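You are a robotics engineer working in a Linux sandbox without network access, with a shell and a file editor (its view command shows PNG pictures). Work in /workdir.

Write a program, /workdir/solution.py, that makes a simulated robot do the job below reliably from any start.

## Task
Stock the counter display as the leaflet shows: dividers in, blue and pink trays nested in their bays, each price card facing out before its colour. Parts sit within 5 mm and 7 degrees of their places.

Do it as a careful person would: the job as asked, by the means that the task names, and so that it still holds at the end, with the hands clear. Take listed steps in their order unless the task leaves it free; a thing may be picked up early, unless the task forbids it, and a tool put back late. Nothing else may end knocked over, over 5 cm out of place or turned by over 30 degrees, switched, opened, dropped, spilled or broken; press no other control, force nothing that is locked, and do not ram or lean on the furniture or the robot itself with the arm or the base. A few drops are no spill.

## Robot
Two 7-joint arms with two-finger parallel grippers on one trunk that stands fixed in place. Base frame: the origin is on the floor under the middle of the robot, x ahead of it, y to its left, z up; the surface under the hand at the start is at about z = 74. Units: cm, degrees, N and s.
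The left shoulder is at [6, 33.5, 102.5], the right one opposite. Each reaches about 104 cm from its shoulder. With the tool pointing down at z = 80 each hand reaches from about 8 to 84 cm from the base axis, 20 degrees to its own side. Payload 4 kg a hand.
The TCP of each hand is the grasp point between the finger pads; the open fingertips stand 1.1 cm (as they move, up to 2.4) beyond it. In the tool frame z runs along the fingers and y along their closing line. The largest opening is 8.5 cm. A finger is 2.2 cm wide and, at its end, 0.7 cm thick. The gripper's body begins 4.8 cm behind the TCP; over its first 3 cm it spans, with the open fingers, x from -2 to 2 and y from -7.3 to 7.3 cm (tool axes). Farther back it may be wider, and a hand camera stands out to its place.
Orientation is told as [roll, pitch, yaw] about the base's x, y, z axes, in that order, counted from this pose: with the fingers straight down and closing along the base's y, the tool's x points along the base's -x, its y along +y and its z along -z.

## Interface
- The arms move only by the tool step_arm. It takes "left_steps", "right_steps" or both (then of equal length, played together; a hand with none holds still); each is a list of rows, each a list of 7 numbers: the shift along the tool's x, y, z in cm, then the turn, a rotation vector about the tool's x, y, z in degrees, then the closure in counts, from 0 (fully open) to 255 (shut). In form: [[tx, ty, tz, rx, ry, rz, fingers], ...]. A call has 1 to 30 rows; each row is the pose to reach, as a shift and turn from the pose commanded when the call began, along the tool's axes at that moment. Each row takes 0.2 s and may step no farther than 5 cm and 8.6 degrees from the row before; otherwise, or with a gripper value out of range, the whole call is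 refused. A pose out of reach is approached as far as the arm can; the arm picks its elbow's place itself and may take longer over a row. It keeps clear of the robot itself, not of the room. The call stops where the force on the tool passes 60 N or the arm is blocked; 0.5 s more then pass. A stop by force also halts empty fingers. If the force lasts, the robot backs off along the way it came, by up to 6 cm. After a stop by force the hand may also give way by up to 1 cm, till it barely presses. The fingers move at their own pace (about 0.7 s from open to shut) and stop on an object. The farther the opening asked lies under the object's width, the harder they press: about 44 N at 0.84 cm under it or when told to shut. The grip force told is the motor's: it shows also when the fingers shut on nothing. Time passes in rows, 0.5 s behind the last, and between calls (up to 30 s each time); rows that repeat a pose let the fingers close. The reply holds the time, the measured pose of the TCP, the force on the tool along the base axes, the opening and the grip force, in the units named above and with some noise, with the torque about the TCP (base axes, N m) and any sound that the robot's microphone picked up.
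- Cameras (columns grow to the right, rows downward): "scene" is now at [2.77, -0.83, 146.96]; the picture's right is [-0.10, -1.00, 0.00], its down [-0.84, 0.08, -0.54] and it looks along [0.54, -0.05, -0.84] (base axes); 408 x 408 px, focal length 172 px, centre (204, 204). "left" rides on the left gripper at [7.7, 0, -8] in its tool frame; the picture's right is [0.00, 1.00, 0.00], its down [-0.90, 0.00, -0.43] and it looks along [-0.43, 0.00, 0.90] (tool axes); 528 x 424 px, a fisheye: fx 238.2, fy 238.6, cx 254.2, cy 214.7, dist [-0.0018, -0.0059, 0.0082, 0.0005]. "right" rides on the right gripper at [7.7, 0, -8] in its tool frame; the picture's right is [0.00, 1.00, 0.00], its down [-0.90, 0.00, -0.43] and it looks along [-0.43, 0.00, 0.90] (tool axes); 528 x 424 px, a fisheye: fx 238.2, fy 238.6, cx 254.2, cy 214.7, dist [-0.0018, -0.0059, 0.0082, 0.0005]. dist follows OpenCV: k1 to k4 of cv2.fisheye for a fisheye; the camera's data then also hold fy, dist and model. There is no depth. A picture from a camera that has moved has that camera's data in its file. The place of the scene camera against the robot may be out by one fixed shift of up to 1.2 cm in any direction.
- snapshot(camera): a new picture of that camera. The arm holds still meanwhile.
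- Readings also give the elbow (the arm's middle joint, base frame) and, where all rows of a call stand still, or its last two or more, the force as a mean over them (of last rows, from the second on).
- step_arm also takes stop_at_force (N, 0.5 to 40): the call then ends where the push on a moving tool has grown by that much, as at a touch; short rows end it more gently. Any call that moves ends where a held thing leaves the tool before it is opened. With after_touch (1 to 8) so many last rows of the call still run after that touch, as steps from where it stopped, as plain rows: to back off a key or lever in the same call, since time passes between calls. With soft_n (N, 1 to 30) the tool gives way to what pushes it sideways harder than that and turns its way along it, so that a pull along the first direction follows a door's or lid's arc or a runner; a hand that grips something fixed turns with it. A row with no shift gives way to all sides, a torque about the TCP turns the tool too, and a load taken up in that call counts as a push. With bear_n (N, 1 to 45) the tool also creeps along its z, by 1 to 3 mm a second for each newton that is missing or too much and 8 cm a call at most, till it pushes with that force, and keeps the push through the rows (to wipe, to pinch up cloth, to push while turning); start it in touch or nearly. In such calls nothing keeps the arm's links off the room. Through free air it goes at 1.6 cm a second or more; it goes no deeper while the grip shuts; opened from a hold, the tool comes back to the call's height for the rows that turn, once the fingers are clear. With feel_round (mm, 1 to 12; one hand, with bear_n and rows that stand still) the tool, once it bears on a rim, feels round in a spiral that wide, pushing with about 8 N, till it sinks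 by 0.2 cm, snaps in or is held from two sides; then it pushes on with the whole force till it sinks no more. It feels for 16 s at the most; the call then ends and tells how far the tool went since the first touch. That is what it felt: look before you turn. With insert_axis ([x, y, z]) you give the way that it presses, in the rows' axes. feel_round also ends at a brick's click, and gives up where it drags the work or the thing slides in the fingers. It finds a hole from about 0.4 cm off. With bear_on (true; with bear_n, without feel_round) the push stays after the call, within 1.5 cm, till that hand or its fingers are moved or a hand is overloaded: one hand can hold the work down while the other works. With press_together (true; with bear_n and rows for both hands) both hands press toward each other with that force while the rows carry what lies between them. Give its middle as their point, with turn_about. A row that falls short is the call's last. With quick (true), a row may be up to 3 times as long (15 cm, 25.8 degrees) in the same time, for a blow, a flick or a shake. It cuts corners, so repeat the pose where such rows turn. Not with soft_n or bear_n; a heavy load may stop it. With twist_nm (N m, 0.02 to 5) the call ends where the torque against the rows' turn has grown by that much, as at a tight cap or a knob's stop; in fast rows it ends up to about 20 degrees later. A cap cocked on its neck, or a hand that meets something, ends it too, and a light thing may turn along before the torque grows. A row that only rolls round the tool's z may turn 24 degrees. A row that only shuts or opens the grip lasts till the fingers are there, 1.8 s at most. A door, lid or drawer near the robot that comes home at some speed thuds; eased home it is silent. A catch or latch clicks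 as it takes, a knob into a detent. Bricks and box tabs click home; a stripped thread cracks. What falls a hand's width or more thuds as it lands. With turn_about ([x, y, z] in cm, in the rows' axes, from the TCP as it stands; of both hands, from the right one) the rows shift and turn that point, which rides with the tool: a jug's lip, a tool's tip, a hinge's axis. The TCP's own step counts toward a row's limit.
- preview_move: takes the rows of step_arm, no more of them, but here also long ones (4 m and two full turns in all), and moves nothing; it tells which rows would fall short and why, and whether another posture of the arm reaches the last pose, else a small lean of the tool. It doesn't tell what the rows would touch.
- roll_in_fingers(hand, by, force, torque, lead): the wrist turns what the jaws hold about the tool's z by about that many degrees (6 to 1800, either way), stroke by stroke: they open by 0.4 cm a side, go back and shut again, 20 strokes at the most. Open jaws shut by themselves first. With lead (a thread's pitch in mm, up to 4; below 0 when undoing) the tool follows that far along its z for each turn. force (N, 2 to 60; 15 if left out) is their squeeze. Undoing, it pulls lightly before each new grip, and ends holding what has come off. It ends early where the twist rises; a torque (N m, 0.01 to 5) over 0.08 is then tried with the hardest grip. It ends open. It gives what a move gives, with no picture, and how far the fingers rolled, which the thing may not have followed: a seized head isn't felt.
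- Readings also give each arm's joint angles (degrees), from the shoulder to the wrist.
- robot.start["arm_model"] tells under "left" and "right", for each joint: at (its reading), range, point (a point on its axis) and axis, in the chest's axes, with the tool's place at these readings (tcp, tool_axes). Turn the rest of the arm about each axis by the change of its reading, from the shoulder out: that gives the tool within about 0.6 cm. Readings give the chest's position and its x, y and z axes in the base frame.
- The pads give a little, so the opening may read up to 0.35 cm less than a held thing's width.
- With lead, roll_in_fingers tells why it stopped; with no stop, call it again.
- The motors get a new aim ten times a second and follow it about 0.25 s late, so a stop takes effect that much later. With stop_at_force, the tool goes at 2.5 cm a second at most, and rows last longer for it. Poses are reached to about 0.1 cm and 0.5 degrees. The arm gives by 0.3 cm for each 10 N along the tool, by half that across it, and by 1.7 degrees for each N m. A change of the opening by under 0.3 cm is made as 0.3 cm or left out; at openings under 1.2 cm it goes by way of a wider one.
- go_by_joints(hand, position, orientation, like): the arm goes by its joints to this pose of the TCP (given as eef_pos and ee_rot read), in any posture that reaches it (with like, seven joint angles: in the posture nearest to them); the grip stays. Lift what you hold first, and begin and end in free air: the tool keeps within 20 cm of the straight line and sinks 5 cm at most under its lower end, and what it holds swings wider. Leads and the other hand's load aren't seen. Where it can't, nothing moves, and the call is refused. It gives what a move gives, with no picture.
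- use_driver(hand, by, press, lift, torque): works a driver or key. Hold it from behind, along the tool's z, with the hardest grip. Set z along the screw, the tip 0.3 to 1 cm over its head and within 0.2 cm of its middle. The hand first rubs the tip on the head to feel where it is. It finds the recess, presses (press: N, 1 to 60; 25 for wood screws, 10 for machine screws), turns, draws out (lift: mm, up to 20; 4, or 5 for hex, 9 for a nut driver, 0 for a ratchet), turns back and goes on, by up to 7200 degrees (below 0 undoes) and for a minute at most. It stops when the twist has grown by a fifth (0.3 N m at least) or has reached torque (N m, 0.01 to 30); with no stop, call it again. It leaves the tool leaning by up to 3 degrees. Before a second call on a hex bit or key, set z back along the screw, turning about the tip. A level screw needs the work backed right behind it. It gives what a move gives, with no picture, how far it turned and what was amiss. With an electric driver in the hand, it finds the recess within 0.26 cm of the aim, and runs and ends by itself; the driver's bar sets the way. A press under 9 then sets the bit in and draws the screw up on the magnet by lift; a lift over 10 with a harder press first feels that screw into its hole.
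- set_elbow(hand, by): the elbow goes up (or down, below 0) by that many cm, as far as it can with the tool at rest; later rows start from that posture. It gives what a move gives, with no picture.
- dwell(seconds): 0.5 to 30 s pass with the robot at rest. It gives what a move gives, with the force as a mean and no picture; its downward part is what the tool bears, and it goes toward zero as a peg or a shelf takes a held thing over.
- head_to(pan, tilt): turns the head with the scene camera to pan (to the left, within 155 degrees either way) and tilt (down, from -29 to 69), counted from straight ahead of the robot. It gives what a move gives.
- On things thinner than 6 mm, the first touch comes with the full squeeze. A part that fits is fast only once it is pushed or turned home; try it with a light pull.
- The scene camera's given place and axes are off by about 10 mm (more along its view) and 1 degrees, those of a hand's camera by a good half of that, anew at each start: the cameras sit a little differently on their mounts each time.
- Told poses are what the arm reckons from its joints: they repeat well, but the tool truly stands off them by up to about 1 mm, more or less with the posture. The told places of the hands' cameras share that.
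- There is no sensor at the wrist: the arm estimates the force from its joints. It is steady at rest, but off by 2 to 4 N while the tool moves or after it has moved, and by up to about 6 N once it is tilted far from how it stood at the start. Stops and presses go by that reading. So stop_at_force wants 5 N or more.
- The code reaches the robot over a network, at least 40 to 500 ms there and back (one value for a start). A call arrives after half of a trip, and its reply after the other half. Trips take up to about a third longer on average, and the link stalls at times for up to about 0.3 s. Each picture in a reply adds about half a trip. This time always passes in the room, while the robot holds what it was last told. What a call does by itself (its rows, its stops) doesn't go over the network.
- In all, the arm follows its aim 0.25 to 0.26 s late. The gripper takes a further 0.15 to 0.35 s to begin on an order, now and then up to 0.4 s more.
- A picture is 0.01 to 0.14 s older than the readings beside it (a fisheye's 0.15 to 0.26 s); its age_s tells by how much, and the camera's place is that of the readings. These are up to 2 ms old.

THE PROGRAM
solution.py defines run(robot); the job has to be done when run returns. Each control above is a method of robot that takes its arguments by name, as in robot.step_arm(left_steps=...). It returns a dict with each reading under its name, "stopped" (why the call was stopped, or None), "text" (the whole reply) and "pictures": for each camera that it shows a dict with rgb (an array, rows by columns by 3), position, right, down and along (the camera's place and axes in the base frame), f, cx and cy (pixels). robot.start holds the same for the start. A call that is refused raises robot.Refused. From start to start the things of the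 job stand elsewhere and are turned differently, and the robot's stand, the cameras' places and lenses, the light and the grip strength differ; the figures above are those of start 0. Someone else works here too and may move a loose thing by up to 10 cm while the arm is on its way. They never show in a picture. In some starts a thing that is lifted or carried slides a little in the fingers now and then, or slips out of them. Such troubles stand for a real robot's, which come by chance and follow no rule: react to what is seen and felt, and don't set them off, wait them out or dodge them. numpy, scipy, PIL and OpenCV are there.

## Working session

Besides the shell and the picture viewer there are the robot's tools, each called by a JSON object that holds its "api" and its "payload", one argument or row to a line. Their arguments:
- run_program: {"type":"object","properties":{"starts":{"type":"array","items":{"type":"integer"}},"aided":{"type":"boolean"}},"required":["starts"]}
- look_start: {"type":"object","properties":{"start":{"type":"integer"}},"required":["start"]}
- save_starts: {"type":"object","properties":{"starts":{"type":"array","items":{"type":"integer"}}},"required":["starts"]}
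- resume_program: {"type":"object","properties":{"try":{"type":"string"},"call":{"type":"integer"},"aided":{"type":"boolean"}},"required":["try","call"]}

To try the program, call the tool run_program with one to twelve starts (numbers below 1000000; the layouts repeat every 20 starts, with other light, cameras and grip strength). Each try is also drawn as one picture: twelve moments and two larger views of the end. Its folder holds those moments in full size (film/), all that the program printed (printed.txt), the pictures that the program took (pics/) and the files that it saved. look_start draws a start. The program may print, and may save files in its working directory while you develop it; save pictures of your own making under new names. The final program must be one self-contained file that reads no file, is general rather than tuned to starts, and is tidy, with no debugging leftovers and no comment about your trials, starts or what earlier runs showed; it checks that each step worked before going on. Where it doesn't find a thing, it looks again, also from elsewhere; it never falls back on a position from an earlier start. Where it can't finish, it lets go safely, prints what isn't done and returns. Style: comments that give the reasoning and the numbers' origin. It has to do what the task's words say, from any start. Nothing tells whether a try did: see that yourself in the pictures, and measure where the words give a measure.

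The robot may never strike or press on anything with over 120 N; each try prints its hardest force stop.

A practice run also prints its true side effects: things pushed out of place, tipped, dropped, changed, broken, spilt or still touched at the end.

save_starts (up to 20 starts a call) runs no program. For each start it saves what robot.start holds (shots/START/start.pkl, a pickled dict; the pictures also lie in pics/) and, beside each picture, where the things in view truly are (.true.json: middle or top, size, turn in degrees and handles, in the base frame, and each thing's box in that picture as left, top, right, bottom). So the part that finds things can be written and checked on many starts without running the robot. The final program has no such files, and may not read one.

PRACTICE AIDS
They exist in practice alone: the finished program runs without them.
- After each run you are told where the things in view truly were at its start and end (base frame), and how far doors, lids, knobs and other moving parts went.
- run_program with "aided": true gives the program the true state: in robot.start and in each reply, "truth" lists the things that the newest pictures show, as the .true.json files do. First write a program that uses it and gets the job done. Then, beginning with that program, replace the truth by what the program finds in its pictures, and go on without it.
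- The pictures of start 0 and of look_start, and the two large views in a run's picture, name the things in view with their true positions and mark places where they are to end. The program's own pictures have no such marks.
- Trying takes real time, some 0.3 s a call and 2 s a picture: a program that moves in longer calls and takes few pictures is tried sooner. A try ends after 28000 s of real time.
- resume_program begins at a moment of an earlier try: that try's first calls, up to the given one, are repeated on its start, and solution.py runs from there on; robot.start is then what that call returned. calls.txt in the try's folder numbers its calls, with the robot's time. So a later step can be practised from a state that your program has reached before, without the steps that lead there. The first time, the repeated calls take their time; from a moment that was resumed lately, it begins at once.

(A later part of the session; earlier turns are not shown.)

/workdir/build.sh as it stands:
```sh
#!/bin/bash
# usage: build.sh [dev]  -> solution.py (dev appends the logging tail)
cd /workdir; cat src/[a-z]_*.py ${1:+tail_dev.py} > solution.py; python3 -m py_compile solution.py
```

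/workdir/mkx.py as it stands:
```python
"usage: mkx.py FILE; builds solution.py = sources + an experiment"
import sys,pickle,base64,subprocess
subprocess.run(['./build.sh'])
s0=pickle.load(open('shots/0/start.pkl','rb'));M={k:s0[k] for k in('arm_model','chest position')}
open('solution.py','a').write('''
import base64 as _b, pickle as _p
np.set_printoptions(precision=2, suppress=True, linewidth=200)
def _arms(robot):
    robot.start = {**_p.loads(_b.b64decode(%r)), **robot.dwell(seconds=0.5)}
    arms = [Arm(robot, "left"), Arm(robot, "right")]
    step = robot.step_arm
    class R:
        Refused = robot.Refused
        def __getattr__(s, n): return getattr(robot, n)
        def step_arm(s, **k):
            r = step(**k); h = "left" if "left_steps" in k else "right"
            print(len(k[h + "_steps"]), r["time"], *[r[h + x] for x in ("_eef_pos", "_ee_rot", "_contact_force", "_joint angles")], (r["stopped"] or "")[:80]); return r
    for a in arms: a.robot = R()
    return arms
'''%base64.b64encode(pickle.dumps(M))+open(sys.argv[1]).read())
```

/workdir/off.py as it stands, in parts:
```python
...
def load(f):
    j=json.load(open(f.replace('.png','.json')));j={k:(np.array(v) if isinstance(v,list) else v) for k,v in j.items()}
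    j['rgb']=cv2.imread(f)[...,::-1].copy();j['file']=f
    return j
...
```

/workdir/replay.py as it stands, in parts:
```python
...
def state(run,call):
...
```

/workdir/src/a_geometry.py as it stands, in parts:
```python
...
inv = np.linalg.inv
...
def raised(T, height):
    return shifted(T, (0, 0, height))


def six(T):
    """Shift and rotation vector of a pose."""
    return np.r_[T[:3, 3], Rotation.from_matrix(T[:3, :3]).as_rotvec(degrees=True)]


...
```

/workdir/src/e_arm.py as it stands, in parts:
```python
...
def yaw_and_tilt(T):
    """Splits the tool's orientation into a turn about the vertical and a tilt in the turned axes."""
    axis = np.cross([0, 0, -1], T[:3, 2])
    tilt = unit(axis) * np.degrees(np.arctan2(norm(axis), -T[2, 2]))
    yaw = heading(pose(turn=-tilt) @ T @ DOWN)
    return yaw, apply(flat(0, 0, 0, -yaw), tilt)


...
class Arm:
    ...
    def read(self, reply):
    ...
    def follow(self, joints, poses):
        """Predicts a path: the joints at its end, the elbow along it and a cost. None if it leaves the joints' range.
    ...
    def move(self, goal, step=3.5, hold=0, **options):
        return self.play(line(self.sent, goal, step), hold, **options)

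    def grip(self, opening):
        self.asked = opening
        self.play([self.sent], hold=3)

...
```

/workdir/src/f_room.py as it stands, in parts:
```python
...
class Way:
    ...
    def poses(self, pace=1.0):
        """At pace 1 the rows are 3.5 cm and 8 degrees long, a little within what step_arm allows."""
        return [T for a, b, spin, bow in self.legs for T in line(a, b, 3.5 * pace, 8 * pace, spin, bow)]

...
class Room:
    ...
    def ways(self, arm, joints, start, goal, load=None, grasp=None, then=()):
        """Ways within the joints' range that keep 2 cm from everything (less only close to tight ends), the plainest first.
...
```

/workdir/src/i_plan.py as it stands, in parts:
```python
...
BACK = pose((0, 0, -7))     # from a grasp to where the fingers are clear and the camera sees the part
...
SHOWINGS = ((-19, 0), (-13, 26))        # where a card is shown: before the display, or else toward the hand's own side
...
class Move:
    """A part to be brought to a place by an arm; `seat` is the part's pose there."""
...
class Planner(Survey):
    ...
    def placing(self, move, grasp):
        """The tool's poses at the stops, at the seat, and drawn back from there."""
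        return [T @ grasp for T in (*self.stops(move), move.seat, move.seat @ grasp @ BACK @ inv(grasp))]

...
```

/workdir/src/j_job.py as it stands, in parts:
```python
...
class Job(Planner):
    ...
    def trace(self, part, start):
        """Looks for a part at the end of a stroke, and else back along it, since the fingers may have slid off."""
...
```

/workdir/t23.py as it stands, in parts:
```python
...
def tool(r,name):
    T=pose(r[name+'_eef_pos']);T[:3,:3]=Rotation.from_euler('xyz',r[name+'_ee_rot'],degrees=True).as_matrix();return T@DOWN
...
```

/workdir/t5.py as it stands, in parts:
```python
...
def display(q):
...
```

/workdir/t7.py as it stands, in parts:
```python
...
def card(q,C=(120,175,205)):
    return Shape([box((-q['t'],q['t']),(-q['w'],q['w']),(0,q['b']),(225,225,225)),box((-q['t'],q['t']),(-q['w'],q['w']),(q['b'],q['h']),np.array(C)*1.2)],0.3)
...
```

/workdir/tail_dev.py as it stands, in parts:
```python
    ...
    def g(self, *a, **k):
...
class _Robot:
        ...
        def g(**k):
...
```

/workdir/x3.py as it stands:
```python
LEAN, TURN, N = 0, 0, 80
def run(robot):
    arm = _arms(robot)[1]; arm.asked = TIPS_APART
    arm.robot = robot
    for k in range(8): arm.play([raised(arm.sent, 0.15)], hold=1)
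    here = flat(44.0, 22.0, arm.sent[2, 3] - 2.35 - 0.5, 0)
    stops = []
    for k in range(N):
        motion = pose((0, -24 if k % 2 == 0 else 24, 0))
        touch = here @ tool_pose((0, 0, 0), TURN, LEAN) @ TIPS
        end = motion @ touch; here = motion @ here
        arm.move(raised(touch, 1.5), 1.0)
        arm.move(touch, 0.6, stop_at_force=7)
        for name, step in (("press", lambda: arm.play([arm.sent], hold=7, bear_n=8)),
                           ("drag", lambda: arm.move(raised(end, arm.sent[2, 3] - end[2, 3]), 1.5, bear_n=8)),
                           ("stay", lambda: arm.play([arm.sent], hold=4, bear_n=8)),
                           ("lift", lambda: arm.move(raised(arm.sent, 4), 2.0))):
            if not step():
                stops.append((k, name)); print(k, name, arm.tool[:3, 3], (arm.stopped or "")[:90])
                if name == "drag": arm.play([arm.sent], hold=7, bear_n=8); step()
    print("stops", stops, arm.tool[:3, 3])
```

{"api": "resume_program", "payload": {
  "try": "042_start469",
  "call": 492
}}

```text
start 469: the program ran to its end; ended at 2303 s after 491 calls; force stops 1, the hardest at 60 N; side effects: none; picture: runs/045_start469/film.png
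truly, at the start (base frame, cm): shelf divider middle [38.9, -15.4, 76.5], turned -93.0 degrees; shelf divider middle [44.7, -6.1, 76.5], turned -93.0 degrees; shelf divider middle [49.0, -6.9, 76.5], turned -92.0 degrees; snack tray middle [69.8, 19.7, 75.9], turned 173.0 degrees; snack tray middle [45.3, -50.0, 75.9], turned -27.0 degrees; snack tray middle [51.9, 39.7, 75.9], turned 116.0 degrees; snack tray middle [72.9, -31.4, 75.9], turned -96.0 degrees; snack tray middle [43.2, 16.5, 75.9], turned -11.0 degrees; snack tray middle [51.3, -33.5, 75.9], turned -88.0 degrees; snack tray middle [83.1, 41.4, 75.9], turned 22.0 degrees; price card middle [63.7, -47.4, 77.1], turned -120.0 degrees; price card middle [59.4, -44.9, 77.1], turned -120.0 degrees; counter display middle [62.7, -7.0, 79.0], turned -90.0 degrees
truly, at the end (base frame, cm): shelf divider middle [63.0, -19.8, 78.7], turned 0.0 degrees; shelf divider middle [63.1, -7.0, 78.7], turned 0.0 degrees; shelf divider middle [62.9, 5.8, 78.7], turned 180.0 degrees; snack tray middle [62.9, -0.6, 78.7], turned -90.0 degrees; snack tray middle [62.9, -0.6, 79.2], turned 90.0 degrees; snack tray middle [62.9, -0.6, 78.1], turned 90.0 degrees; snack tray middle [63.0, -0.6, 79.8], turned -90.0 degrees; snack tray middle [63.0, -13.4, 78.1], turned 90.0 degrees; snack tray middle [63.0, -13.4, 78.7], turned -90.0 degrees; snack tray middle [63.0, -13.5, 79.2], turned 90.0 degrees; price card middle [52.9, -0.7, 76.9], turned -90.0 degrees; price card middle [46.8, 20.8, 74.1], turned 87.0 degrees; counter display middle [62.7, -7.0, 79.0], turned -90.0 degrees
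68 drag [44.05 22.   76.55] stopped in row 2 (right hand): the force on the tool passed its limit at 60 N (the reading
stops [(68, 'drag')] [43.99 22.02 79.87]
```

```bash
cd /workdir && sed -i 's/^LEAN, TURN, N = .*/LEAN, TURN, N = 6, 0, 260/; s/motion = pose((0, -24 if/motion = pose((0.02, -24 if/' x3.py && python3 mkx.py x3.py
```

```text
(no output)
```

{"api": "resume_program", "payload": {
  "try": "042_start469",
  "call": 492
}}

```text
start 469: the program ran to its end; ended at 4924 s after 1569 calls; force stops 0; side effects: none; picture: runs/046_start469/film.png
truly, at the start (base frame, cm): shelf divider middle [38.9, -15.4, 76.5], turned -93.0 degrees; shelf divider middle [44.7, -6.1, 76.5], turned -93.0 degrees; shelf divider middle [49.0, -6.9, 76.5], turned -92.0 degrees; snack tray middle [69.8, 19.7, 75.9], turned 173.0 degrees; snack tray middle [45.3, -50.0, 75.9], turned -27.0 degrees; snack tray middle [51.9, 39.7, 75.9], turned 116.0 degrees; snack tray middle [72.9, -31.4, 75.9], turned -96.0 degrees; snack tray middle [43.2, 16.5, 75.9], turned -11.0 degrees; snack tray middle [51.3, -33.5, 75.9], turned -88.0 degrees; snack tray middle [83.1, 41.4, 75.9], turned 22.0 degrees; price card middle [63.7, -47.4, 77.1], turned -120.0 degrees; price card middle [59.4, -44.9, 77.1], turned -120.0 degrees; counter display middle [62.7, -7.0, 79.0], turned -90.0 degrees
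truly, at the end (base frame, cm): shelf divider middle [63.0, -19.8, 78.7], turned 0.0 degrees; shelf divider middle [63.1, -7.0, 78.7], turned 0.0 degrees; shelf divider middle [62.9, 5.8, 78.7], turned 180.0 degrees; snack tray middle [62.9, -0.6, 78.7], turned -90.0 degrees; snack tray middle [62.9, -0.6, 79.2], turned 90.0 degrees; snack tray middle [62.9, -0.6, 78.1], turned 90.0 degrees; snack tray middle [63.0, -0.6, 79.8], turned -90.0 degrees; snack tray middle [63.0, -13.4, 78.1], turned 90.0 degrees; snack tray middle [63.0, -13.5, 79.2], turned 90.0 degrees; price card middle [52.9, -0.7, 76.9], turned -90.0 degrees; price card middle [50.2, 26.5, 74.1], turned 74.0 degrees; counter display middle [62.7, -7.0, 79.0], turned -90.0 degrees
stops [] [48.92 21.94 79.97]
```

```bash
cd /workdir && cp -r src old/src_042 && cat mock.py | head -70; cat replay.py | head -40; grep "preview" runs/042_start479/log.txt | sed -n '1,40p' | cut -c1-200
```

```text
"planner test without pictures: perfect arm, true poses"
from dev import *
import sys,re
class Robot:
    class Refused(Exception): pass
    def __init__(s,n):
        s.start=pickle.load(open(f'shots/{n}/start.pkl','rb'));s.state={k:v for k,v in s.start.items() if k!='pictures'};s.rows=0;s.calls=0
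    def preview_move(s,**k):
        assert all(len(v)<=30 for v in k.values()),'too many rows'
        return {'text':'every row is in reach'}
    def step_arm(s,**k):
        for arm in s.job.arms:
            rows=k.get(arm.name+'_steps')
            if not rows: continue
            P=np.array([arm.sent@pose(r[:3],r[3:6]) for r in rows]);Q=np.array([arm.sent,*P])
            for a,b in zip(Q,Q[1:]):
                d=six(inv(a)@b)
                assert norm(d[:3])<=5 and norm(d[3:])<=8.6,d
            T=P[-1];n=arm.name;keep=JOINT_RANGE.copy();JOINT_RANGE[:]=[[-999]*7,[999]*7];J,El,_=arm.follow(arm.joints,np.repeat(P,2,0));JOINT_RANGE[:]=keep
            if (J<keep[0]-4).any() or (J>keep[1]+4).any(): print('   joints out',n,J.round())
            s.state[n+'_eef_pos']=T[:3,3];s.state[n+'_ee_rot']=Rotation.from_matrix((T@DOWN)[:3,:3]).as_euler('xyz',degrees=True)
            s.state[n+'_joint angles']=J;s.state[n+'_elbow']=El[-1];s.state[n+'_opening']=arm.asked or 0.3
            s.rows+=len(rows);s.calls+=1
        return {**s.state,'stopped':None,'text':''}
    def set_elbow(s,hand,by):
        arm=[a for a in s.job.arms if a.name==hand][0];keep=JOINT_RANGE.copy();JOINT_RANGE[:]=[[-999]*7,[999]*7];s.calls+=1;s.elbows+=1
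        J=arm.joints;best=arm.follow(J,[arm.tool]*3)
        for sign in (1,-1):
            while True:
                c=arm.follow(best[0]+[0,0,2*sign,0,0,0,0],[arm.tool]*4)
                if c[1][-1,2]<=best[1][-1,2]+1e-3 or abs(c[0][6])>175: break
                best=c
        JOINT_RANGE[:]=keep;s.state[hand+'_joint angles']=best[0];s.state[hand+'_elbow']=best[1][-1]
        return {**s.state,'stopped':None,'text':''}
    elbows=0
    def go_by_joints(s,hand,position,orientation,like):
        arm=[a for a in s.job.arms if a.name==hand][0];T=tool_pose(position,0);keep=JOINT_RANGE.copy();JOINT_RANGE[:]=[[-999]*7,[999]*7]
        J,El,_=arm.follow(np.array(like,float),[T]*12);JOINT_RANGE[:]=keep;print('   unwind',hand)
        s.state.update({hand+'_eef_pos':T[:3,3],hand+'_ee_rot':[0,0,0],hand+'_joint angles':J,hand+'_elbow':El[-1]})
        return {**s.state,'stopped':None,'text':''}
def world(job,n,rng=None):
    T=truth(n);get=lambda k:[t for t in T if k in t['name']]
    D=get('display')[0]['centre'];job.display=Body(DISPLAY,flat(D[0]+.3,D[1],74),'display');job.top=Body(TOP,job.display.T@flat(-29,70,0),'table');job.bodies=[job.display,job.top,Body(STAND,np.eye(4),'stand')]
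    L=get('leaflet');L=L[0] if L else dict(centre=(D[0]+30,D[1]+3,0),yaw=-90)
    job.bodies+=[Body(LEAFLET,flat(L['centre'][0],L['centre'][1],74,L['yaw']+90)@flat(-2.9,0,0),'leaflet'),Body(CARTON,job.display.T@flat(32,-47,0),'carton')]
    K={k.name:k for k in job.kinds};p=off.load(f'shots/{n}/pics/000_scene.png')
    for t in get('divider'): job.bodies.append(Part(K['divider'],flat(*t['centre'][:2],74,t['yaw'])))
    j=[t for t in json.load(open(f'shots/{n}/pics/000_scene.true.json'))['things'] if 'tray' in t['name']]
    assert len(j)==7
    for i,t in enumerate(j): job.bodies.append(Part(K['blue tray' if i<4 else 'pink tray'],flat(*t['centre'][:2],74,t['yaw']+90)))
    j=[t for t in json.load(open(f'shots/{n}/pics/000_scene.true.json'))['things'] if 'card' in t['name']] 
    if len(j)<2: j=get('card')
    if len(j)<2: j=[dict(centre=(D[0]+12,D[1]-38),yaw=-90),dict(centre=(D[0]+7,D[1]-38),yaw=-90)];print('   (cards guessed)')
    for nm,t in zip(('blue card','pink card'),j): job.bodies.append(Part(K[nm],flat(*t['centre'][:2],74.8,t['yaw']+90)))
    job.bodies.append(Body(BLOCK,flat(*np.mean([t['centre'][:2] for t in j],0),74,j[0]['yaw']+90),'block'))
def make(n):
    r=Robot(n);job=Job(r);r.job=job;world(job,n)
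    job.review=lambda *a:job.rest_both();job.faces_out=lambda *a:True;job.head_lead=lambda *a:1;job.look=lambda arm:None;job.refit=lambda *a:1.0;job.measure=lambda *a:None
    return r,job
def go(n,verbose=False,change=None):
    r,job=make(n);out=[];t=time.time()
    if change: change(job)
    for arm in job.arms: job.rest(arm)
    for place in job.places:
        try:
            for _ in range(4):
                m=job.choose(place);job.carry_out(m);out.append(m.arm.name[0]+str(m.part.kind.grasps.index(m.grasp))+('' if m.place is place else '(shunt %s %s)'%(m.part.name,m.place.seat[:2,3])))
                if m.place is place: break
            else: raise Trouble('loop')
        except Trouble as e:
from dev import *
class R0:
    class Refused(Exception): pass
    start=pickle.load(open('shots/0/start.pkl','rb'))
def measures(run): return pickle.load(open(f'runs/{run}/measures.pkl','rb'))
def rebuild(run,m):
    job=Job(R0);K={k.name:k for k in job.kinds};S={'display':DISPLAY,'walls':Shape([box((0,1),(0,1),(-9,-8),UNKNOWN)],1),'table':TOP,'stand':STAND,'leaflet':LEAFLET,'carton':CARTON,'block':BLOCK};B={}
    for name,num,T,pl in m['bodies']:
        b=Part(K[name],T) if name in K else Body(S[name],T,name)
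        if pl: b.place=job.places[pl-1]
        B[num]=b;job.bodies.append(b)
    job.display=job.bodies[0];job.table=job.display.T[2,3];job.part=B[m['part']]
    P=pic_of_call(run);calls=[c for c in P if c<=m['call']][-len(m['views']):];V=[]
    for c,(an,T,hid) in zip(calls,m['views']):
        v=view_at(run,c);v.T=T;v.hiding=[Body(gripper_shape(o),h) for h,o in hid];V.append(v)
    return job,V,[B[n] for n in m['stack']]
def err(part,m):
    c=apply(part.T,(part.shape.outline.min(0)+part.shape.outline.max(0))/2)
    T=[t for t in m['truth'] if part.name.split()[-1] in t['name']]
    return np.array(min(T,key=lambda t:norm(c-t['centre']))['centre'])-c if T else np.zeros(3)
def at(run,call): 
    m=[m for m in measures(run) if m['call']==call][0];return (m,*rebuild(run,m))
def state(run,call):
    S=pickle.load(open(f'runs/{run}/states.pkl','rb'))[call]
    job=Job(R0);K={k.name:k for k in job.kinds};shapes=dict(display=DISPLAY,table=TOP,stand=STAND,leaflet=LEAFLET,carton=CARTON,block=BLOCK)
    for name,T,pl,cur,lost in S['bodies']:
        b=Part(K[name],T) if name in K else Body(shapes[name],T,name)
        if pl: b.place=job.places[pl-1]
        if cur: job.part=b
        (job.lost if lost else job.bodies).append(b)
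    job.display,job.top=job.bodies[:2];job.table=S['table']
    return job
def views_to(run,call,n=3,opening=8.5):
    return [view_at(run,c,opening) for c in [c for c in pic_of_call(run) if c<=call][-n:]]
281   578        preview left hand would fall short: row 5, 6 (row 5: the arm would meet the other arm; short by 5.3 cm and 22.0 degrees; no clear posture 
282   578        preview left hand would fall short: row 4, 5, 6 (row 4: the arm would meet the other arm; short by 2.3 cm and 9.0 degrees; no clear postur
283   578        preview left hand would fall short: row 5, 6 (row 5: the arm would meet the other arm; short by 3.1 cm and 8.0 degrees; no clear posture r
284   578        preview left hand would fall short: row 6, 7, 8 (row 6: the arm would meet the other arm; short by 3.7 cm and 10.0 degrees; no clear postu
285   578        preview left hand would fall short: row 4, 5, 6 (row 4: the arm would meet the other arm; short by 7.1 cm and 31.0 degrees; no clear postu
345   710        preview left hand would fall short: row 2 (row 2: the arm would meet the other arm; short by 6.7 cm and 2.0 degrees; no clear posture reac
346   710        preview left hand would fall short: row 3, 4 (row 3: the arm would meet the other arm; short by 6.7 cm and 2.0 degrees; no clear posture r
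347   710        preview left hand would fall short: row 2, 3 (row 2: the arm would meet the other arm; short by 6.4 cm and 3.0 degrees; no clear posture r
348   710        preview left hand would fall short: row 3, 4, 5 (row 3: the arm would meet the other arm; short by 0.9 cm and 0.0 degrees; no clear postur
349   710        preview left hand would fall short: row 3 (row 3: the arm would meet the other arm; short by 4.0 cm and 1.0 degrees; no clear posture reac
350   710        preview left hand would fall short: row 4, 5 (row 4: the arm would meet the other arm; short by 5.8 cm and 1.0 degrees; no clear posture r
376   758        preview left hand would fall short: row 5 (row 5: the arm would meet the other arm; short by 5.0 cm and 2.0 degrees; no clear posture reac
377   758        preview left hand would fall short: row 5, 6 (row 5: the arm would meet the other arm; short by 4.7 cm and 2.0 degrees; no clear posture r
378   758        preview left hand would fall short: row 5, 6 (row 5: the arm would meet the other arm; short by 5.0 cm and 3.0 degrees; no clear posture r
379   758        preview left hand would fall short: row 6, 7 (row 6: the arm would meet the other arm; short by 5.7 cm and 3.0 degrees; no clear posture r
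380   758        preview left hand would fall short: row 6 (row 6: the arm would meet the other arm; short by 3.6 cm and 2.0 degrees; no clear posture reac
381   758        preview left hand would fall short: row 6, 7 (row 6: the arm would meet the other arm; short by 4.0 cm and 2.0 degrees; no clear posture r
613  1270      preview left hand would fall short: row 4, 5, 6, 7, 8 (row 4: the arm would meet the robot's body; short by 5.6 cm and 20.0 degrees; anoth
614  1270      preview left hand would fall short: row 4, 5 (row 4: the arm would meet the robot's body; short by 3.1 cm and 11.0 degrees; another postur
615  1270      preview left hand would fall short: row 4, 5, 6, 7, 8 (row 4: the arm would meet the robot's body; short by 5.6 cm and 20.0 degrees; anoth
616  1270      preview left hand would fall short: row 4, 5 (row 4: the arm would meet the robot's body; short by 3.1 cm and 11.0 degrees; another postur
1756  3536          preview left hand would fall short: row 2, 3, 4, 5, 6 (row 2: the arm would meet the robot's body; short by 3.8 cm and 3.0 degrees; anothe
```

```bash
cd /workdir && cat src/h_survey.py
```

```text
# ---------------------------------------------------------------- looking at the table

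STEADY = [0.04] * 3 + [0.05] * 3        # scatter of a hand camera's pose from one posture to the next
OVERVIEWS = [((30, 16, 90), (55, 42, 35), (62, 30, 160), (32, 45, 180)),        # x, y and yaw for the left hand
             ((45, 10, 200), (68, 18, 120), (45, 55, 90), (28, 32, 40))]
BLOCK_PLAY = (0.8, 0.8, 0.03, 0.05, 0.05, 5)
TUMBLE_PLAY = (1, 0.5, 0.5, 12, 4, 4)       # pictures tell least about a slide along, and a roll about, the long axis
DOUBTFUL, FOUND, SURE = 0.35, 0.65, 0.85        # shares of a part's edges that pictures confirm; true fits mostly reach 0.8


def steady(views):
    return [Free(STEADY, [view]) for view in views]


class Survey(Room):
    """Finds the things and keeps track of them."""

    def __init__(self, robot):
        super().__init__(robot)
        self.places = leaflet_steps()
        self.kinds = list(dict.fromkeys(place.kind for place in self.places))
        self.cards = [kind for kind in self.kinds if isinstance(kind, Card)]
        self.display, self.lost = None, []

    def parts(self, kind=None):
        return [body for body in self.bodies if isinstance(body, Part) and kind in (None, body.kind)]

    def loose(self, kind=None):
        return [part for part in self.parts(kind) if not part.place]

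    def fallen(self, part):
        """Whether a part is tilted (by over 14 degrees) or rests on something."""
        return part.T[2, 2] < 0.97 or abs(part.T[2, 3] - self.table - part.kind.stands) > 0.6

    def missing(self, kind):
        return sum(place.kind is kind for place in self.places) - len(self.parts(kind))

    def look(self, arm):
        view = arm.look()
        view.hiding = [each.gripper() for each in self.arms]
        return view

    def look_from(self, arm, poses):
        """Pictures from those of the poses that the arm has a clear way to."""
        views = []
        for T in poses:
            try:
                self.travel(arm, arm.drawn_in(T, 2.7))
                views.append(self.look(arm))
            except NoWay:
                continue
        return views

    def aside(self, arm):
        """Where an idle hand leaves the display and most of the table to the other one."""
        middle = self.display.T[1, 3] if self.display else 0.0
        return tool_pose((30, arm.side * max(44, 45 + arm.side * middle), HIGH), 120 * arm.side)

    def rest(self, arm):
        if norm(six(inv(self.aside(arm)) @ arm.tool)) > 2:
            try:
                self.travel(arm, self.aside(arm))
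            except NoWay:
                arm.unwind()
                self.travel(arm, self.aside(arm))

    def rest_both(self):
        """From their resting places the arms have the most ways open."""
        for arm in self.arms:
            self.rest(arm)

    def overview(self, stops):
        views = []
        for arm in self.arms:
            arm.asked = 8.5
            if arm.flipped():
                arm.unwind()
            views += self.look_from(arm, [tool_pose((x, y * arm.side, HIGH), yaw * arm.side) for x, y, yaw in stops])
        return views

    def nearer(self, point):
        """The hand that is nearer to a point; the other one makes room."""
        arm = min(self.arms, key=lambda each: norm(point - each.shoulder))
        self.rest(self.other(arm))
        return arm

    def close_ups(self, point, distance=30, turns=(-75, 75, 180), lean=0):
        """Pictures of a spot from several sides."""
        arm = self.nearer(point)
        arm.asked = 8.5
        outward = bearing(point - arm.shoulder)
        return self.look_from(arm, [aimed(point, distance, outward + turn, lean) for turn in turns])

    def calibrate(self, views):
        """Finds the display's pose and the true mounts of both hand cameras (up to 1.6 cm off) in one fit.

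        Returns for each hand the share of the display's edges that a typical view of it confirms.
        """
        mounts = [Free((0.5, 0.5, 0.9, 0.6, 0.6, 0.6), [view for view in views if view.arm is arm]) for arm in self.arms]
        for arm, mount in zip(self.arms, mounts):
            mount.value = six(arm.mount)
        stand = Free((1.5, 1.5, 0.1, 0.01, 0.01, 4), [self.display])
        stand.value[2] = self.display.T[2, 3] - self.table
        fit(views, [self.display], [], [*mounts, stand, *steady(views)], (20, 8, 3))
        shares = [np.median([agreement([view], self.display, []) for view in mount.things] or 0) for mount in mounts]
        for arm, mount in zip(self.arms, mounts):
            arm.mount = pose(mount.value[:3], mount.value[3:])
        for view in views:
            view.T = view.told @ view.arm.mount
        return shares

    def find_display(self):
        """Finds the display from above, then pictures it from all sides for the calibration. Returns all views."""
        views = []
        for stops in OVERVIEWS:
            views += self.overview(stops)
            for _, T in candidates(views, [("grey", DECK, 9.8, 14.5)], self.table, range(-88, 89, 4))[:1]:
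                self.display = Body(DISPLAY, T, "display")
            if self.display and max(self.calibrate(views)) > 0.5:
                break
        else:
            raise Trouble("the display was not found")
        self.top = Body(TOP, self.display.T @ flat(-29, 70, 0), "table")        # roughly; it is fitted later
        self.bodies = [self.display, self.top, Body(STAND, np.eye(4), "stand")]
        # Turning about the fingers shows the camera's offset across them, a leaning view the offset along them.
        for yaws in ((290, 200, 110, 20), (245, 155, 65), (270, 180, 90, 0)):
            x, y, z = self.display.T[:3, 3]
            for arm in self.arms:
                views += self.look_from(arm, [aimed((x - 3, y, z + 3), 34, 270 * arm.side, 33),
                                              *(tool_pose((x - 2, y, z + 18), yaw * arm.side) for yaw in yaws)])
                self.rest(arm)
            if min(self.calibrate(views)) > 0.75:
                self.table = self.display.T[2, 3]
                return views
        raise Trouble("the cameras could not be calibrated")

    def find_fixtures(self, views):
        """Finds the table's edges, and the leaflet and the carton, which only have to be kept clear of."""
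        self.top.T[2, 3] = self.table
        fit(views, [self.top], self.bodies, [Free((2, 2, 0.01, 0.01, 0.01, 1), [self.top])], (20, 8, 3))
        behind, yaws = ((self.display.T[0, 3] + 12, TABLE_AREA[0][1]), TABLE_AREA[1]), range(-20, 21, 2)
        for _, T in candidates(views, [("any", 0.3, 4, 21)], self.table, yaws, behind, ((0, 1), (0, -1), (-1, 0)))[:1]:
            leaflet = Body(LEAFLET, T, "leaflet")
            fit(views, [leaflet], self.bodies, [Free((1, 1, 0.01, 0.01, 0.01, 3), [leaflet])], (8, 4))
            self.bodies.append(leaflet)
        top = [("any", 0.3, 7, 9.5), ("wood", 11, 7, 9.5)]
        for _, T in candidates(views, top, self.table, yaws[::2], behind, ((0, 1), (-1, 0)))[:1]:
            self.bodies.append(Body(CARTON, T, "carton"))

    def refit(self, body, views, play, reaches=(8, 4, 3)):
        """Fits one body to the views. Returns the share of its edges that they confirm."""
        fit(views, [body], self.bodies, [Free(play, [body]), *steady(views)], reaches)
        for view in views:
            view.T = view.told @ view.arm.mount
        return agreement(views, body, self.bodies)

    def spots(self, views, patches, yaws, near=None):
        """Likely poses for a thing, on the whole table or near a pose, and over 1.5 cm from what is known."""
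        x, y = (self.display.T if near is None else near)[:2, 3]
        area = ((x - 31, x + 31), (y - 66, y + 66)) if near is None else ((x - 8, x + 8), (y - 8, y + 8))
        found = candidates(views, patches, self.table, yaws, area)
        return (T for _, T in found if self.gaps(apply(T, [[(0, 0, 1)]]), 1.5, [self.top])[0] > 0)

    def tinted(self, card, views, side, height):
        """How much of its tint a card shows across this height on its face (side -1) or its back; 0.15 if that is unseen."""
        points = apply(card.T, [(0.1 * side, y, height + z) for y in (-2, -1, 0, 1, 2) for z in (-0.35, 0, 0.35)])
        facing = [view for view in views if side * unit(view.T[:3, 3] - points[7]) @ card.T[:3, 0] > 0.1]
        return tint_map(facing, card.kind.tint, points[None]).mean() if facing else 0.15

    def faces_out(self, card, views):
        """Whether the card is the right way round: its back has its tint all over, its face only at the top."""
        return self.tinted(card, views, -1, 2.35) < self.tinted(card, views, 1, 2.35)

    def head_lead(self, card, views):
        """Positive if the card's face shows its coloured band at the top, negative if at the bottom, 0 if it is unseen."""
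        return self.tinted(card, views, -1, 3.95) - self.tinted(card, views, -1, 0.65)

    def sunk(self, part):
        """How deep a part reaches into the table or the display's deck; the deck's outer 5 mm are left out."""
        points = apply(inv(self.display.T) @ part.T, part.shape.outline)
        return max(0.0, (DECK * (abs(points[:, :2]) < (9.1, 14.0)).all(1) - points[:, 2]).max())

    def confirm(self, part, views, play, reaches=(8, 4, 3)):
        """Like refit, but halves the share if the fit has ended on another part (nested trays are 0.6 cm apart) or
        has sunk in, which would hide the edges that do not agree."""
        share = self.refit(part, views, play, reaches)
        gaps = [abs(other.middle() - part.middle()) for other in self.parts(part.kind) if other is not part]
        return share / 2 if any((gap < (1.5, 1.5, 0.35)).all() for gap in gaps) or self.sunk(part) > 0.4 else share

    def find(self, kind, views, guesses):
        """Adds parts of this kind at those guesses that the views confirm; a doubtful one gets a closer look."""
        for T in itertools.islice(guesses, 8):
            part, nearest = Part(kind, T), sorted(views, key=lambda view: norm((view.T - T)[:3, 3]))[:8]
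            share = self.confirm(part, nearest, kind.play)
            if isinstance(kind, Card) and not self.faces_out(part, nearest):
                part.T = part.T @ flat(0, 0, 0, 180)
                share = self.confirm(part, nearest, kind.play)
            if DOUBTFUL < share < FOUND:
                share = self.confirm(part, self.close_ups(part.middle(), 27, (-50, 50, 130)), kind.play) + 0.1
            if share > FOUND:
                self.bodies.append(part)
            if not self.missing(kind):
                return

    def find_cards(self, views):
        """The cards are too small to be found from high up, so their wooden block is sought and pictured closely."""
        self.bodies = [body for body in self.bodies if body.shape is not BLOCK]
        wood, yaws = [("wood", 2, 3.8, 3.8)], range(-45, 45, 6)
        for spot in itertools.islice(self.spots(views, wood, yaws), 3):
            close = self.close_ups(apply(spot, (0, 0, 3)), 25)
            blocks = [Body(BLOCK, T @ flat(0, 0, 0, turn), "block")
                      for T in itertools.islice(self.spots(close, wood, yaws, spot), 1) for turn in (-6, 6, 84, 96)]
            shares = [self.refit(block, close, BLOCK_PLAY, (12, 6, 3)) for block in blocks]
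            if max(shares, default=0) > DOUBTFUL:
                block = blocks[np.argmax(shares)]
                self.bodies.append(block)
                for T in (block.T @ flat(x, 0, Card.stands) for x in (-2.5, 2.5)):
                    band = apply(T, [[(0, y, z) for y in (-2, -1, 0, 1, 2) for z in (3.6, 4.0, 4.4)]])
                    for kind in self.cards:
                        if self.missing(kind) and tint_map(close, kind.tint, band).mean() > 0.04:
                            self.find(kind, close, [T])
                return

    def find_all(self, views):
        """Looks for every part that is not known, and again from other places if some are still missing."""
        for stops in (None, *OVERVIEWS[::-1]):
            if stops and any(self.missing(kind) for kind in self.kinds):
                views = self.overview(stops)
            for kind in self.kinds:
                if kind not in self.cards and self.missing(kind):
                    self.find(kind, views, self.spots(views, kind.patches, kind.yaws))
            if any(self.missing(kind) for kind in self.cards):
                self.find_cards(views)

    def hone(self, part, views, T):
        """Fits a part in any attitude, from pose T and, while in doubt, from round the best fit. Returns the share.

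        Narrow and wide searches take turns, since a wide one can also stray from a good guess.
        """
        share, middle = 0.0, part.shape.middle
        for tries, guess in enumerate([*np.zeros((2, 6)), *RANDOM.normal(size=(10, 6)) * TUMBLE_PLAY]):
            part.T = T @ pose(middle + guess[:3], guess[3:]) @ pose(-middle)
            part.T = raised(part.T, self.sunk(part))
            found = self.confirm(part, views, TUMBLE_PLAY, (12, 6, 3) if tries % 2 else (5, 5, 4, 3))
            if found > share:
                share, T = found, part.T
            if share > SURE or (share < DOUBTFUL and tries > 2):
                break
        part.T = T
        return share

    def still_there(self, part, views):
        """Whether the views confirm a part, which is refitted if so. A fallen one has near misses, so it must fit well."""
        last = part.T
        if self.fallen(part):
            found = self.hone(part, views, last) > SURE
        else:
            found = self.confirm(part, views, part.kind.play, (12, 6, 3)) > FOUND
        part.T = part.T if found else last
        return found

    def locate(self, part, views):
        """Adds a part that has come to rest in any attitude near its last pose, if the best of several fits finds it."""
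        last, fits = part.T, []
        for by_colour in (True, False, True, True):
            guess = tumbled(views, part.shape, self.bodies, np.array([*last[:2, 3], self.table])) if by_colour else last
            fits.append((self.hone(part, views, guess), part.T))
            fits.append((self.hone(part, views, part.T @ part.kind.flip), part.T))
            if max(share for share, _ in fits) > SURE:
                break
        share, part.T = max(fits, key=lambda entry: entry[0])
        if share > DOUBTFUL:
            views = [*self.close_ups(part.middle(), 25, (-50, 50, 130)), *views]
            share = self.hone(part, views, part.T)
        if share < FOUND:
            part.T = last
            return
        if part.kind in self.cards:
            if not self.faces_out(part, views):
                part.T = part.T @ flat(0, 0, 0, 180)
            # A card that lies face down is taken to have toppled about its lower edge; that is checked once it is held.
            if self.head_lead(part, views) + 0.02 * part.T[:3, 1] @ last[:3, 1] < 0:
                part.T = part.T @ part.kind.flip
            self.refit(part, views, TUMBLE_PLAY)
        self.bodies.append(part)

    def review(self, point):
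        """Looks a spot over. What is no longer there is sought nearby in any attitude, then upright on the whole table."""
        point = np.array([*point[:2], self.table + 3])
        views = self.close_ups(point, 30, RANDOM.uniform(-20, 20) + np.array([-75, 75, 180]))
        near = [body for body in self.bodies if norm(body.middle() - point) < 18]
        for part in self.loose():
            if part in near and not self.still_there(part, views):
                self.bodies.remove(part)
                self.lost.append(part)
        if any(body.shape is BLOCK and self.refit(body, views, BLOCK_PLAY) < DOUBTFUL for body in near):
            self.find_cards(views)
        for part in self.lost * min(len(self.lost), 2):     # one that lies against another fits better once that is known
            if self.missing(part.kind) and part not in self.bodies:
                self.locate(part, views)
        self.find_all(views)
        self.lost = [part for part in self.lost if self.missing(part.kind) and part not in self.bodies]
        self.rest_both()
```

```bash
cd /workdir && ./build.sh && cat > t83.py <<'EOF'
from replay import *
run='042_start479'
job=state(run,616)
tr={c:r for c,n,r in pickle.load(open(f'runs/{run}/trace.pkl','rb'))}
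r=tr[612]
for a in job.arms: a.read(r); a.sent=a.tool
arm=job.arms[0];arm.asked=0;card=job.part
print('tool',arm.tool[:3,3],arm.tool[:3,2],yaw_and_tilt(arm.tool),arm.joints,arm.elbow,'top',job.top.T[:3,3],'other',job.arms[1].tool[:3,3])
place=job.places[10];g=card.kind.grasps[78]
print('grasp',six(g.tool),six(g.give),g.opening)
m=Move(card,place,arm,g,job.display.T@place.seat)
for m.showing in SHOWINGS:
    grasp=inv(card.T)@arm.tool
    stop,*onward=job.placing(m,grasp)
    print('stop',stop[:3,3],stop[:3,2],yaw_and_tilt(stop))
    for w in job.ways(arm,arm.joints,arm.sent,stop,card,grasp,onward):
        print('  way',[(b[:3,3].round(),s,np.round(bow)) for a,b,s,bow in w.legs],w.joints.round())
        J=arm.joints
        for T in w.poses(3):
            c=arm.follow(J,[T]*4)
            if c is None: break
            J=c[0];print('       ',T[:3,3].round(),J.round(),'elbow',c[1][-1].round(),'wrist',(T[:3,3]-31*T[:3,2]).round())
EOF
python3 t83.py; sed -n '600,616p' runs/042_start479/calls.txt | tr '\n' ';'
```

```text
tool [30.43 48.9  86.11] [ 0.418 -0.898 -0.135] (np.float64(29.87516503116931), array([-81.923,   7.089,   0.   ])) [ -73.    64.1    3.6  102.5  -40.6   94.5 -101.2] [ 16.6   69.41 120.9 ] top [19.007 57.886 74.054] other [ 30.11 -57.03 108.06]
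grasp [   0.       0.       5.6    110.402 -110.402   29.582] [-0.104  0.     0.009  0.    10.     0.   ] 2.3333333333333335
stop [ 28.864 -10.086  86.202] [ 0.499 -0.298 -0.814] (np.float64(-174.67670322727486), array([20.95 , 28.719,  0.   ]))
  way [(array([ 30.,  49., 104.]), 0, array([0, 0, 0])), (array([ 29., -10., 104.]), -360, array([-20,   0,   0])), (array([ 29., -10.,  86.]), 0, array([0, 0, 0]))] [-13.  56. -75. 117.  66.  34.  -4.]
        [30. 49. 91.] [ -73.   57.    4.  105.  -41.   98. -104.] elbow [ 16.  67. 125.] wrist [17. 77. 96.]
        [30. 49. 99.] [ -73.   47.    4.  106.  -41.  105. -110.] elbow [ 15.  63. 131.] wrist [ 17.  77. 103.]
        [ 30.  49. 104.] [ -73.   41.    4.  105.  -42.  110. -115.] elbow [ 14.  59. 134.] wrist [ 17.  77. 108.]
        [ 27.  46. 104.] [ -71.   38.    3.  106.  -34.  110. -114.] elbow [ 14.  57. 136.] wrist [ 19.  76. 111.]
        [ 24.  44. 104.] [ -68.   34.    2.  107.  -26.  109. -113.] elbow [ 14.  55. 137.] wrist [ 21.  73. 113.]
        [ 21.  41. 104.] [ -64.   29.   -1.  111.  -19.  107. -112.] elbow [ 14.  52. 139.] wrist [ 24.  70. 115.]
        [ 18.  38. 104.] [ -59.   23.   -4.  115.  -13.  104. -112.] elbow [ 14.  47. 141.] wrist [ 27.  64. 118.]
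        [ 15.  34. 104.] [ -52.   15.   -9.  120.  -10.  101. -114.] elbow [ 12.  42. 143.] wrist [ 30.  56. 121.]
        [ 13.  30. 104.] [ -42.    7.  -17.  125.  -10.   99. -118.] elbow [  9.  37. 144.] wrist [ 31.  45. 124.]
        [ 11.  26. 104.] [ -29.    1.  -28.  125.  -13.   97. -126.] elbow [  6.  34. 145.] wrist [ 31.  34. 126.]
        [ 10.  22. 104.] [ -16.   -1.  -42.  121.  -15.   95. -137.] elbow [  5.  33. 145.] wrist [ 29.  21. 128.]
        [ 10.  17. 104.] [  -2.    6.  -56.  114.  -11.   92. -153.] elbow [ 10.  34. 144.] wrist [ 25.  10. 130.]
        [ 10.  13. 104.] [  16.   17.  -64.  105.    2.   92. -167.] elbow [ 17.  31. 143.] wrist [ 19.   1. 132.]
  way [(array([30., 49., 99.]), 0, array([0, 0, 0])), (array([ 29., -10.,  99.]), -360, array([-20,   0,   0])), (array([ 29., -10.,  86.]), 0, array([0, 0, 0]))] [-12.  54. -72. 117.  62.  31.  -1.]
        [30. 49. 93.] [ -73.   55.    4.  105.  -41.   99. -105.] elbow [ 16.  66. 126.] wrist [17. 77. 97.]
        [30. 49. 99.] [ -73.   47.    4.  106.  -41.  105. -111.] elbow [ 15.  63. 131.] wrist [ 17.  77. 103.]
        [27. 46. 99.] [ -71.   44.    4.  107.  -33.  104. -110.] elbow [ 15.  61. 133.] wrist [ 19.  76. 106.]
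        [24. 44. 99.] [ -67.   40.    3.  109.  -25.  102. -109.] elbow [ 16.  58. 135.] wrist [ 21.  73. 108.]
        [21. 41. 99.] [ -63.   35.    1.  113.  -19.   99. -108.] elbow [ 16.  55. 137.] wrist [ 24.  70. 110.]
        [18. 38. 99.] [ -57.   29.   -2.  119.  -13.   95. -109.] elbow [ 16.  50. 139.] wrist [ 27.  64. 113.]
        [15. 34. 99.] [ -49.   21.   -6.  125.   -9.   91. -112.] elbow [ 16.  45. 142.] wrist [ 30.  56. 116.]
        [13. 30. 99.] [ -38.   13.  -14.  130.   -9.   87. -117.] elbow [ 13.  39. 143.] wrist [ 31.  45. 119.]
        [11. 26. 99.] [ -24.    7.  -24.  131.  -12.   85. -126.] elbow [ 10.  35. 144.] wrist [ 31.  34. 121.]
        [10. 22. 99.] [  -8.    6.  -37.  128.  -14.   83. -139.] elbow [ 10.  34. 144.] wrist [ 29.  21. 123.]
        [10. 17. 99.] [   8.   11.  -48.  120.   -9.   81. -154.] elbow [ 13.  33. 144.] wrist [ 25.  10. 125.]
        [10. 13. 99.] [  24.   18.  -54.  111.    2.   83. -165.] elbow [ 18.  28. 143.] wrist [ 19.   1. 127.]
        [12.  9. 99.] [  38.   24.  -55.  104.   14.   87. -169.] elbow [ 20.  23. 141.] wrist [ 14.  -4. 127.]
        [14.  5. 99.] [  46.   27.  -56.  100.   26.   90. -166.] elbow [ 20.  20. 140.] wrist [ 10.  -7. 127.]
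        [17.  1. 99.] [  49.   28.  -57.  100.   36.   89. -161.] elbow [ 19.  19. 140.] wrist [  7.  -7. 127.]
        [20. -2. 99.] [  49.   28.  -58.  102.   45.   84. -154.] elbow [ 19.  19. 140.] wrist [  6.  -6. 127.]
        [23. -5. 99.] [  45.   27.  -60.  106.   53.   77. -148.] elbow [ 20.  21. 140.] wrist [  7.  -5. 126.]
        [26. -8. 99.] [  39.   26.  -62.  109.   61.   68. -141.] elbow [ 20.  23. 141.] wrist [ 10.  -3. 125.]
        [ 29. -10.  99.] [  31.   26.  -63.  113.   69.   56. -135.] elbow [ 22.  25. 141.] wrist [ 13.  -1. 124.]
        [ 29. -10.  93.] [  38.   32.  -55.  119.   81.   54. -149.] elbow [ 24.  20. 139.] wrist [ 13.  -1. 118.]
        [ 29. -10.  86.] [  43.   39.  -49.  123.   94.   53. -164.] elbow [ 26.  15. 135.] wrist [ 13.  -1. 111.]
stop [34.908 15.903 86.185] [ 0.499 -0.298 -0.814] (np.float64(-174.67670322727486), array([20.95 , 28.719,  0.   ]))
600 1239.3 s preview_move;601 1239.9 s preview_move;602 1240.5 s preview_move;603 1241.4 s preview_move;604 1241.8 s preview_move;605 1248.5 s step_arm;606 1255.3 s step_arm;607 1257.1 s step_arm;608 1258.3 s step_arm;609 1261.1 s step_arm;610 1263.2 s step_arm;611 1266.2 s step_arm;612 1269.5 s step_arm;613 1270.3 s preview_move;614 1270.6 s preview_move;615 1271.5 s preview_move;616 1271.7 s preview_move;
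```

```bash
cd /workdir && cat > x3.py <<'EOF'
def run(robot):
    arm = _arms(robot)[0]
    arm.grip(2.33)
    arm.move(arm.sent @ BACK, 2.0, hold=2)
    arm.move(raised(arm.sent, 12), 2.0, hold=2)
    robot.snapshot(camera="left"); robot.snapshot(camera="scene")
EOF
python3 mkx.py x3.py
```

```text
(no output)
```

{"api": "resume_program", "payload": {
  "try": "042_start479",
  "call": 622
}}

```text
start 479: the program ran to its end; ended at 1295 s after 6 calls; force stops 0; side effects: none; picture: runs/047_start479/film.png
truly, at the start (base frame, cm): shelf divider middle [23.2, -21.1, 76.5], turned 91.0 degrees; shelf divider middle [27.6, -8.2, 76.5], turned -85.0 degrees; shelf divider middle [33.7, -8.9, 76.5], turned -80.0 degrees; snack tray middle [53.3, 13.2, 75.9], turned 168.0 degrees; snack tray middle [31.1, -61.9, 75.9], turned -32.0 degrees; snack tray middle [31.3, 36.0, 75.9], turned 58.0 degrees; snack tray middle [54.8, -36.8, 75.9], turned -100.0 degrees; snack tray middle [32.3, 16.6, 75.9], turned -174.0 degrees; snack tray middle [35.9, -40.5, 75.9], turned -93.0 degrees; snack tray middle [54.2, 36.6, 75.9], turned -76.0 degrees; price card middle [53.4, -53.3, 77.1], turned -77.0 degrees; price card middle [48.5, -54.5, 77.1], turned -77.0 degrees; counter display middle [47.7, -12.0, 79.0], turned -90.0 degrees; leaflet middle [74.7, -4.4, 87.3], turned -82.0 degrees; ticket block middle [50.9, -53.9, 75.0], turned -77.0 degrees
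truly, at the end (base frame, cm): shelf divider middle [48.0, 0.8, 78.7], turned 0.0 degrees; shelf divider middle [48.1, -12.0, 78.7], turned 180.0 degrees; shelf divider middle [48.0, -24.8, 78.7], turned 0.0 degrees; snack tray middle [47.9, -5.6, 79.2], turned -89.0 degrees; snack tray middle [47.9, -5.6, 78.7], turned 90.0 degrees; snack tray middle [47.9, -5.6, 78.1], turned -90.0 degrees; snack tray middle [47.9, -5.6, 79.8], turned -89.0 degrees; snack tray middle [47.9, -18.4, 78.1], turned 90.0 degrees; snack tray middle [48.0, -18.3, 79.2], turned -90.0 degrees; snack tray middle [47.9, -18.4, 78.7], turned -90.0 degrees; price card middle [19.6, 48.9, 74.1], turned -90.0 degrees; price card middle [48.4, -54.4, 77.1], turned -78.0 degrees; ticket block middle [50.9, -53.9, 75.0], turned -78.0 degrees
4 1289.4 [16.38, 48.85, 74.93] [-82.2, 4.6, 60.3] [4.5, 0.5, -1.9] [-106.0, 80.8, 13.7, 112.0, -42.5, 82.1, -76.1] 
7 1291.6 [10.39, 52.41, 75.84] [-82.2, 4.6, 60.4] [3.6, -0.4, -2.6] [-109.4, 79.1, 17.7, 102.5, -37.4, 91.9, -80.1] 
10 1294.3 [10.4, 52.47, 87.81] [-82.2, 4.6, 60.3] [3.6, 0.2, -2.2] [-108.3, 62.3, 20.1, 111.4, -32.9, 98.3, -83.8]
```

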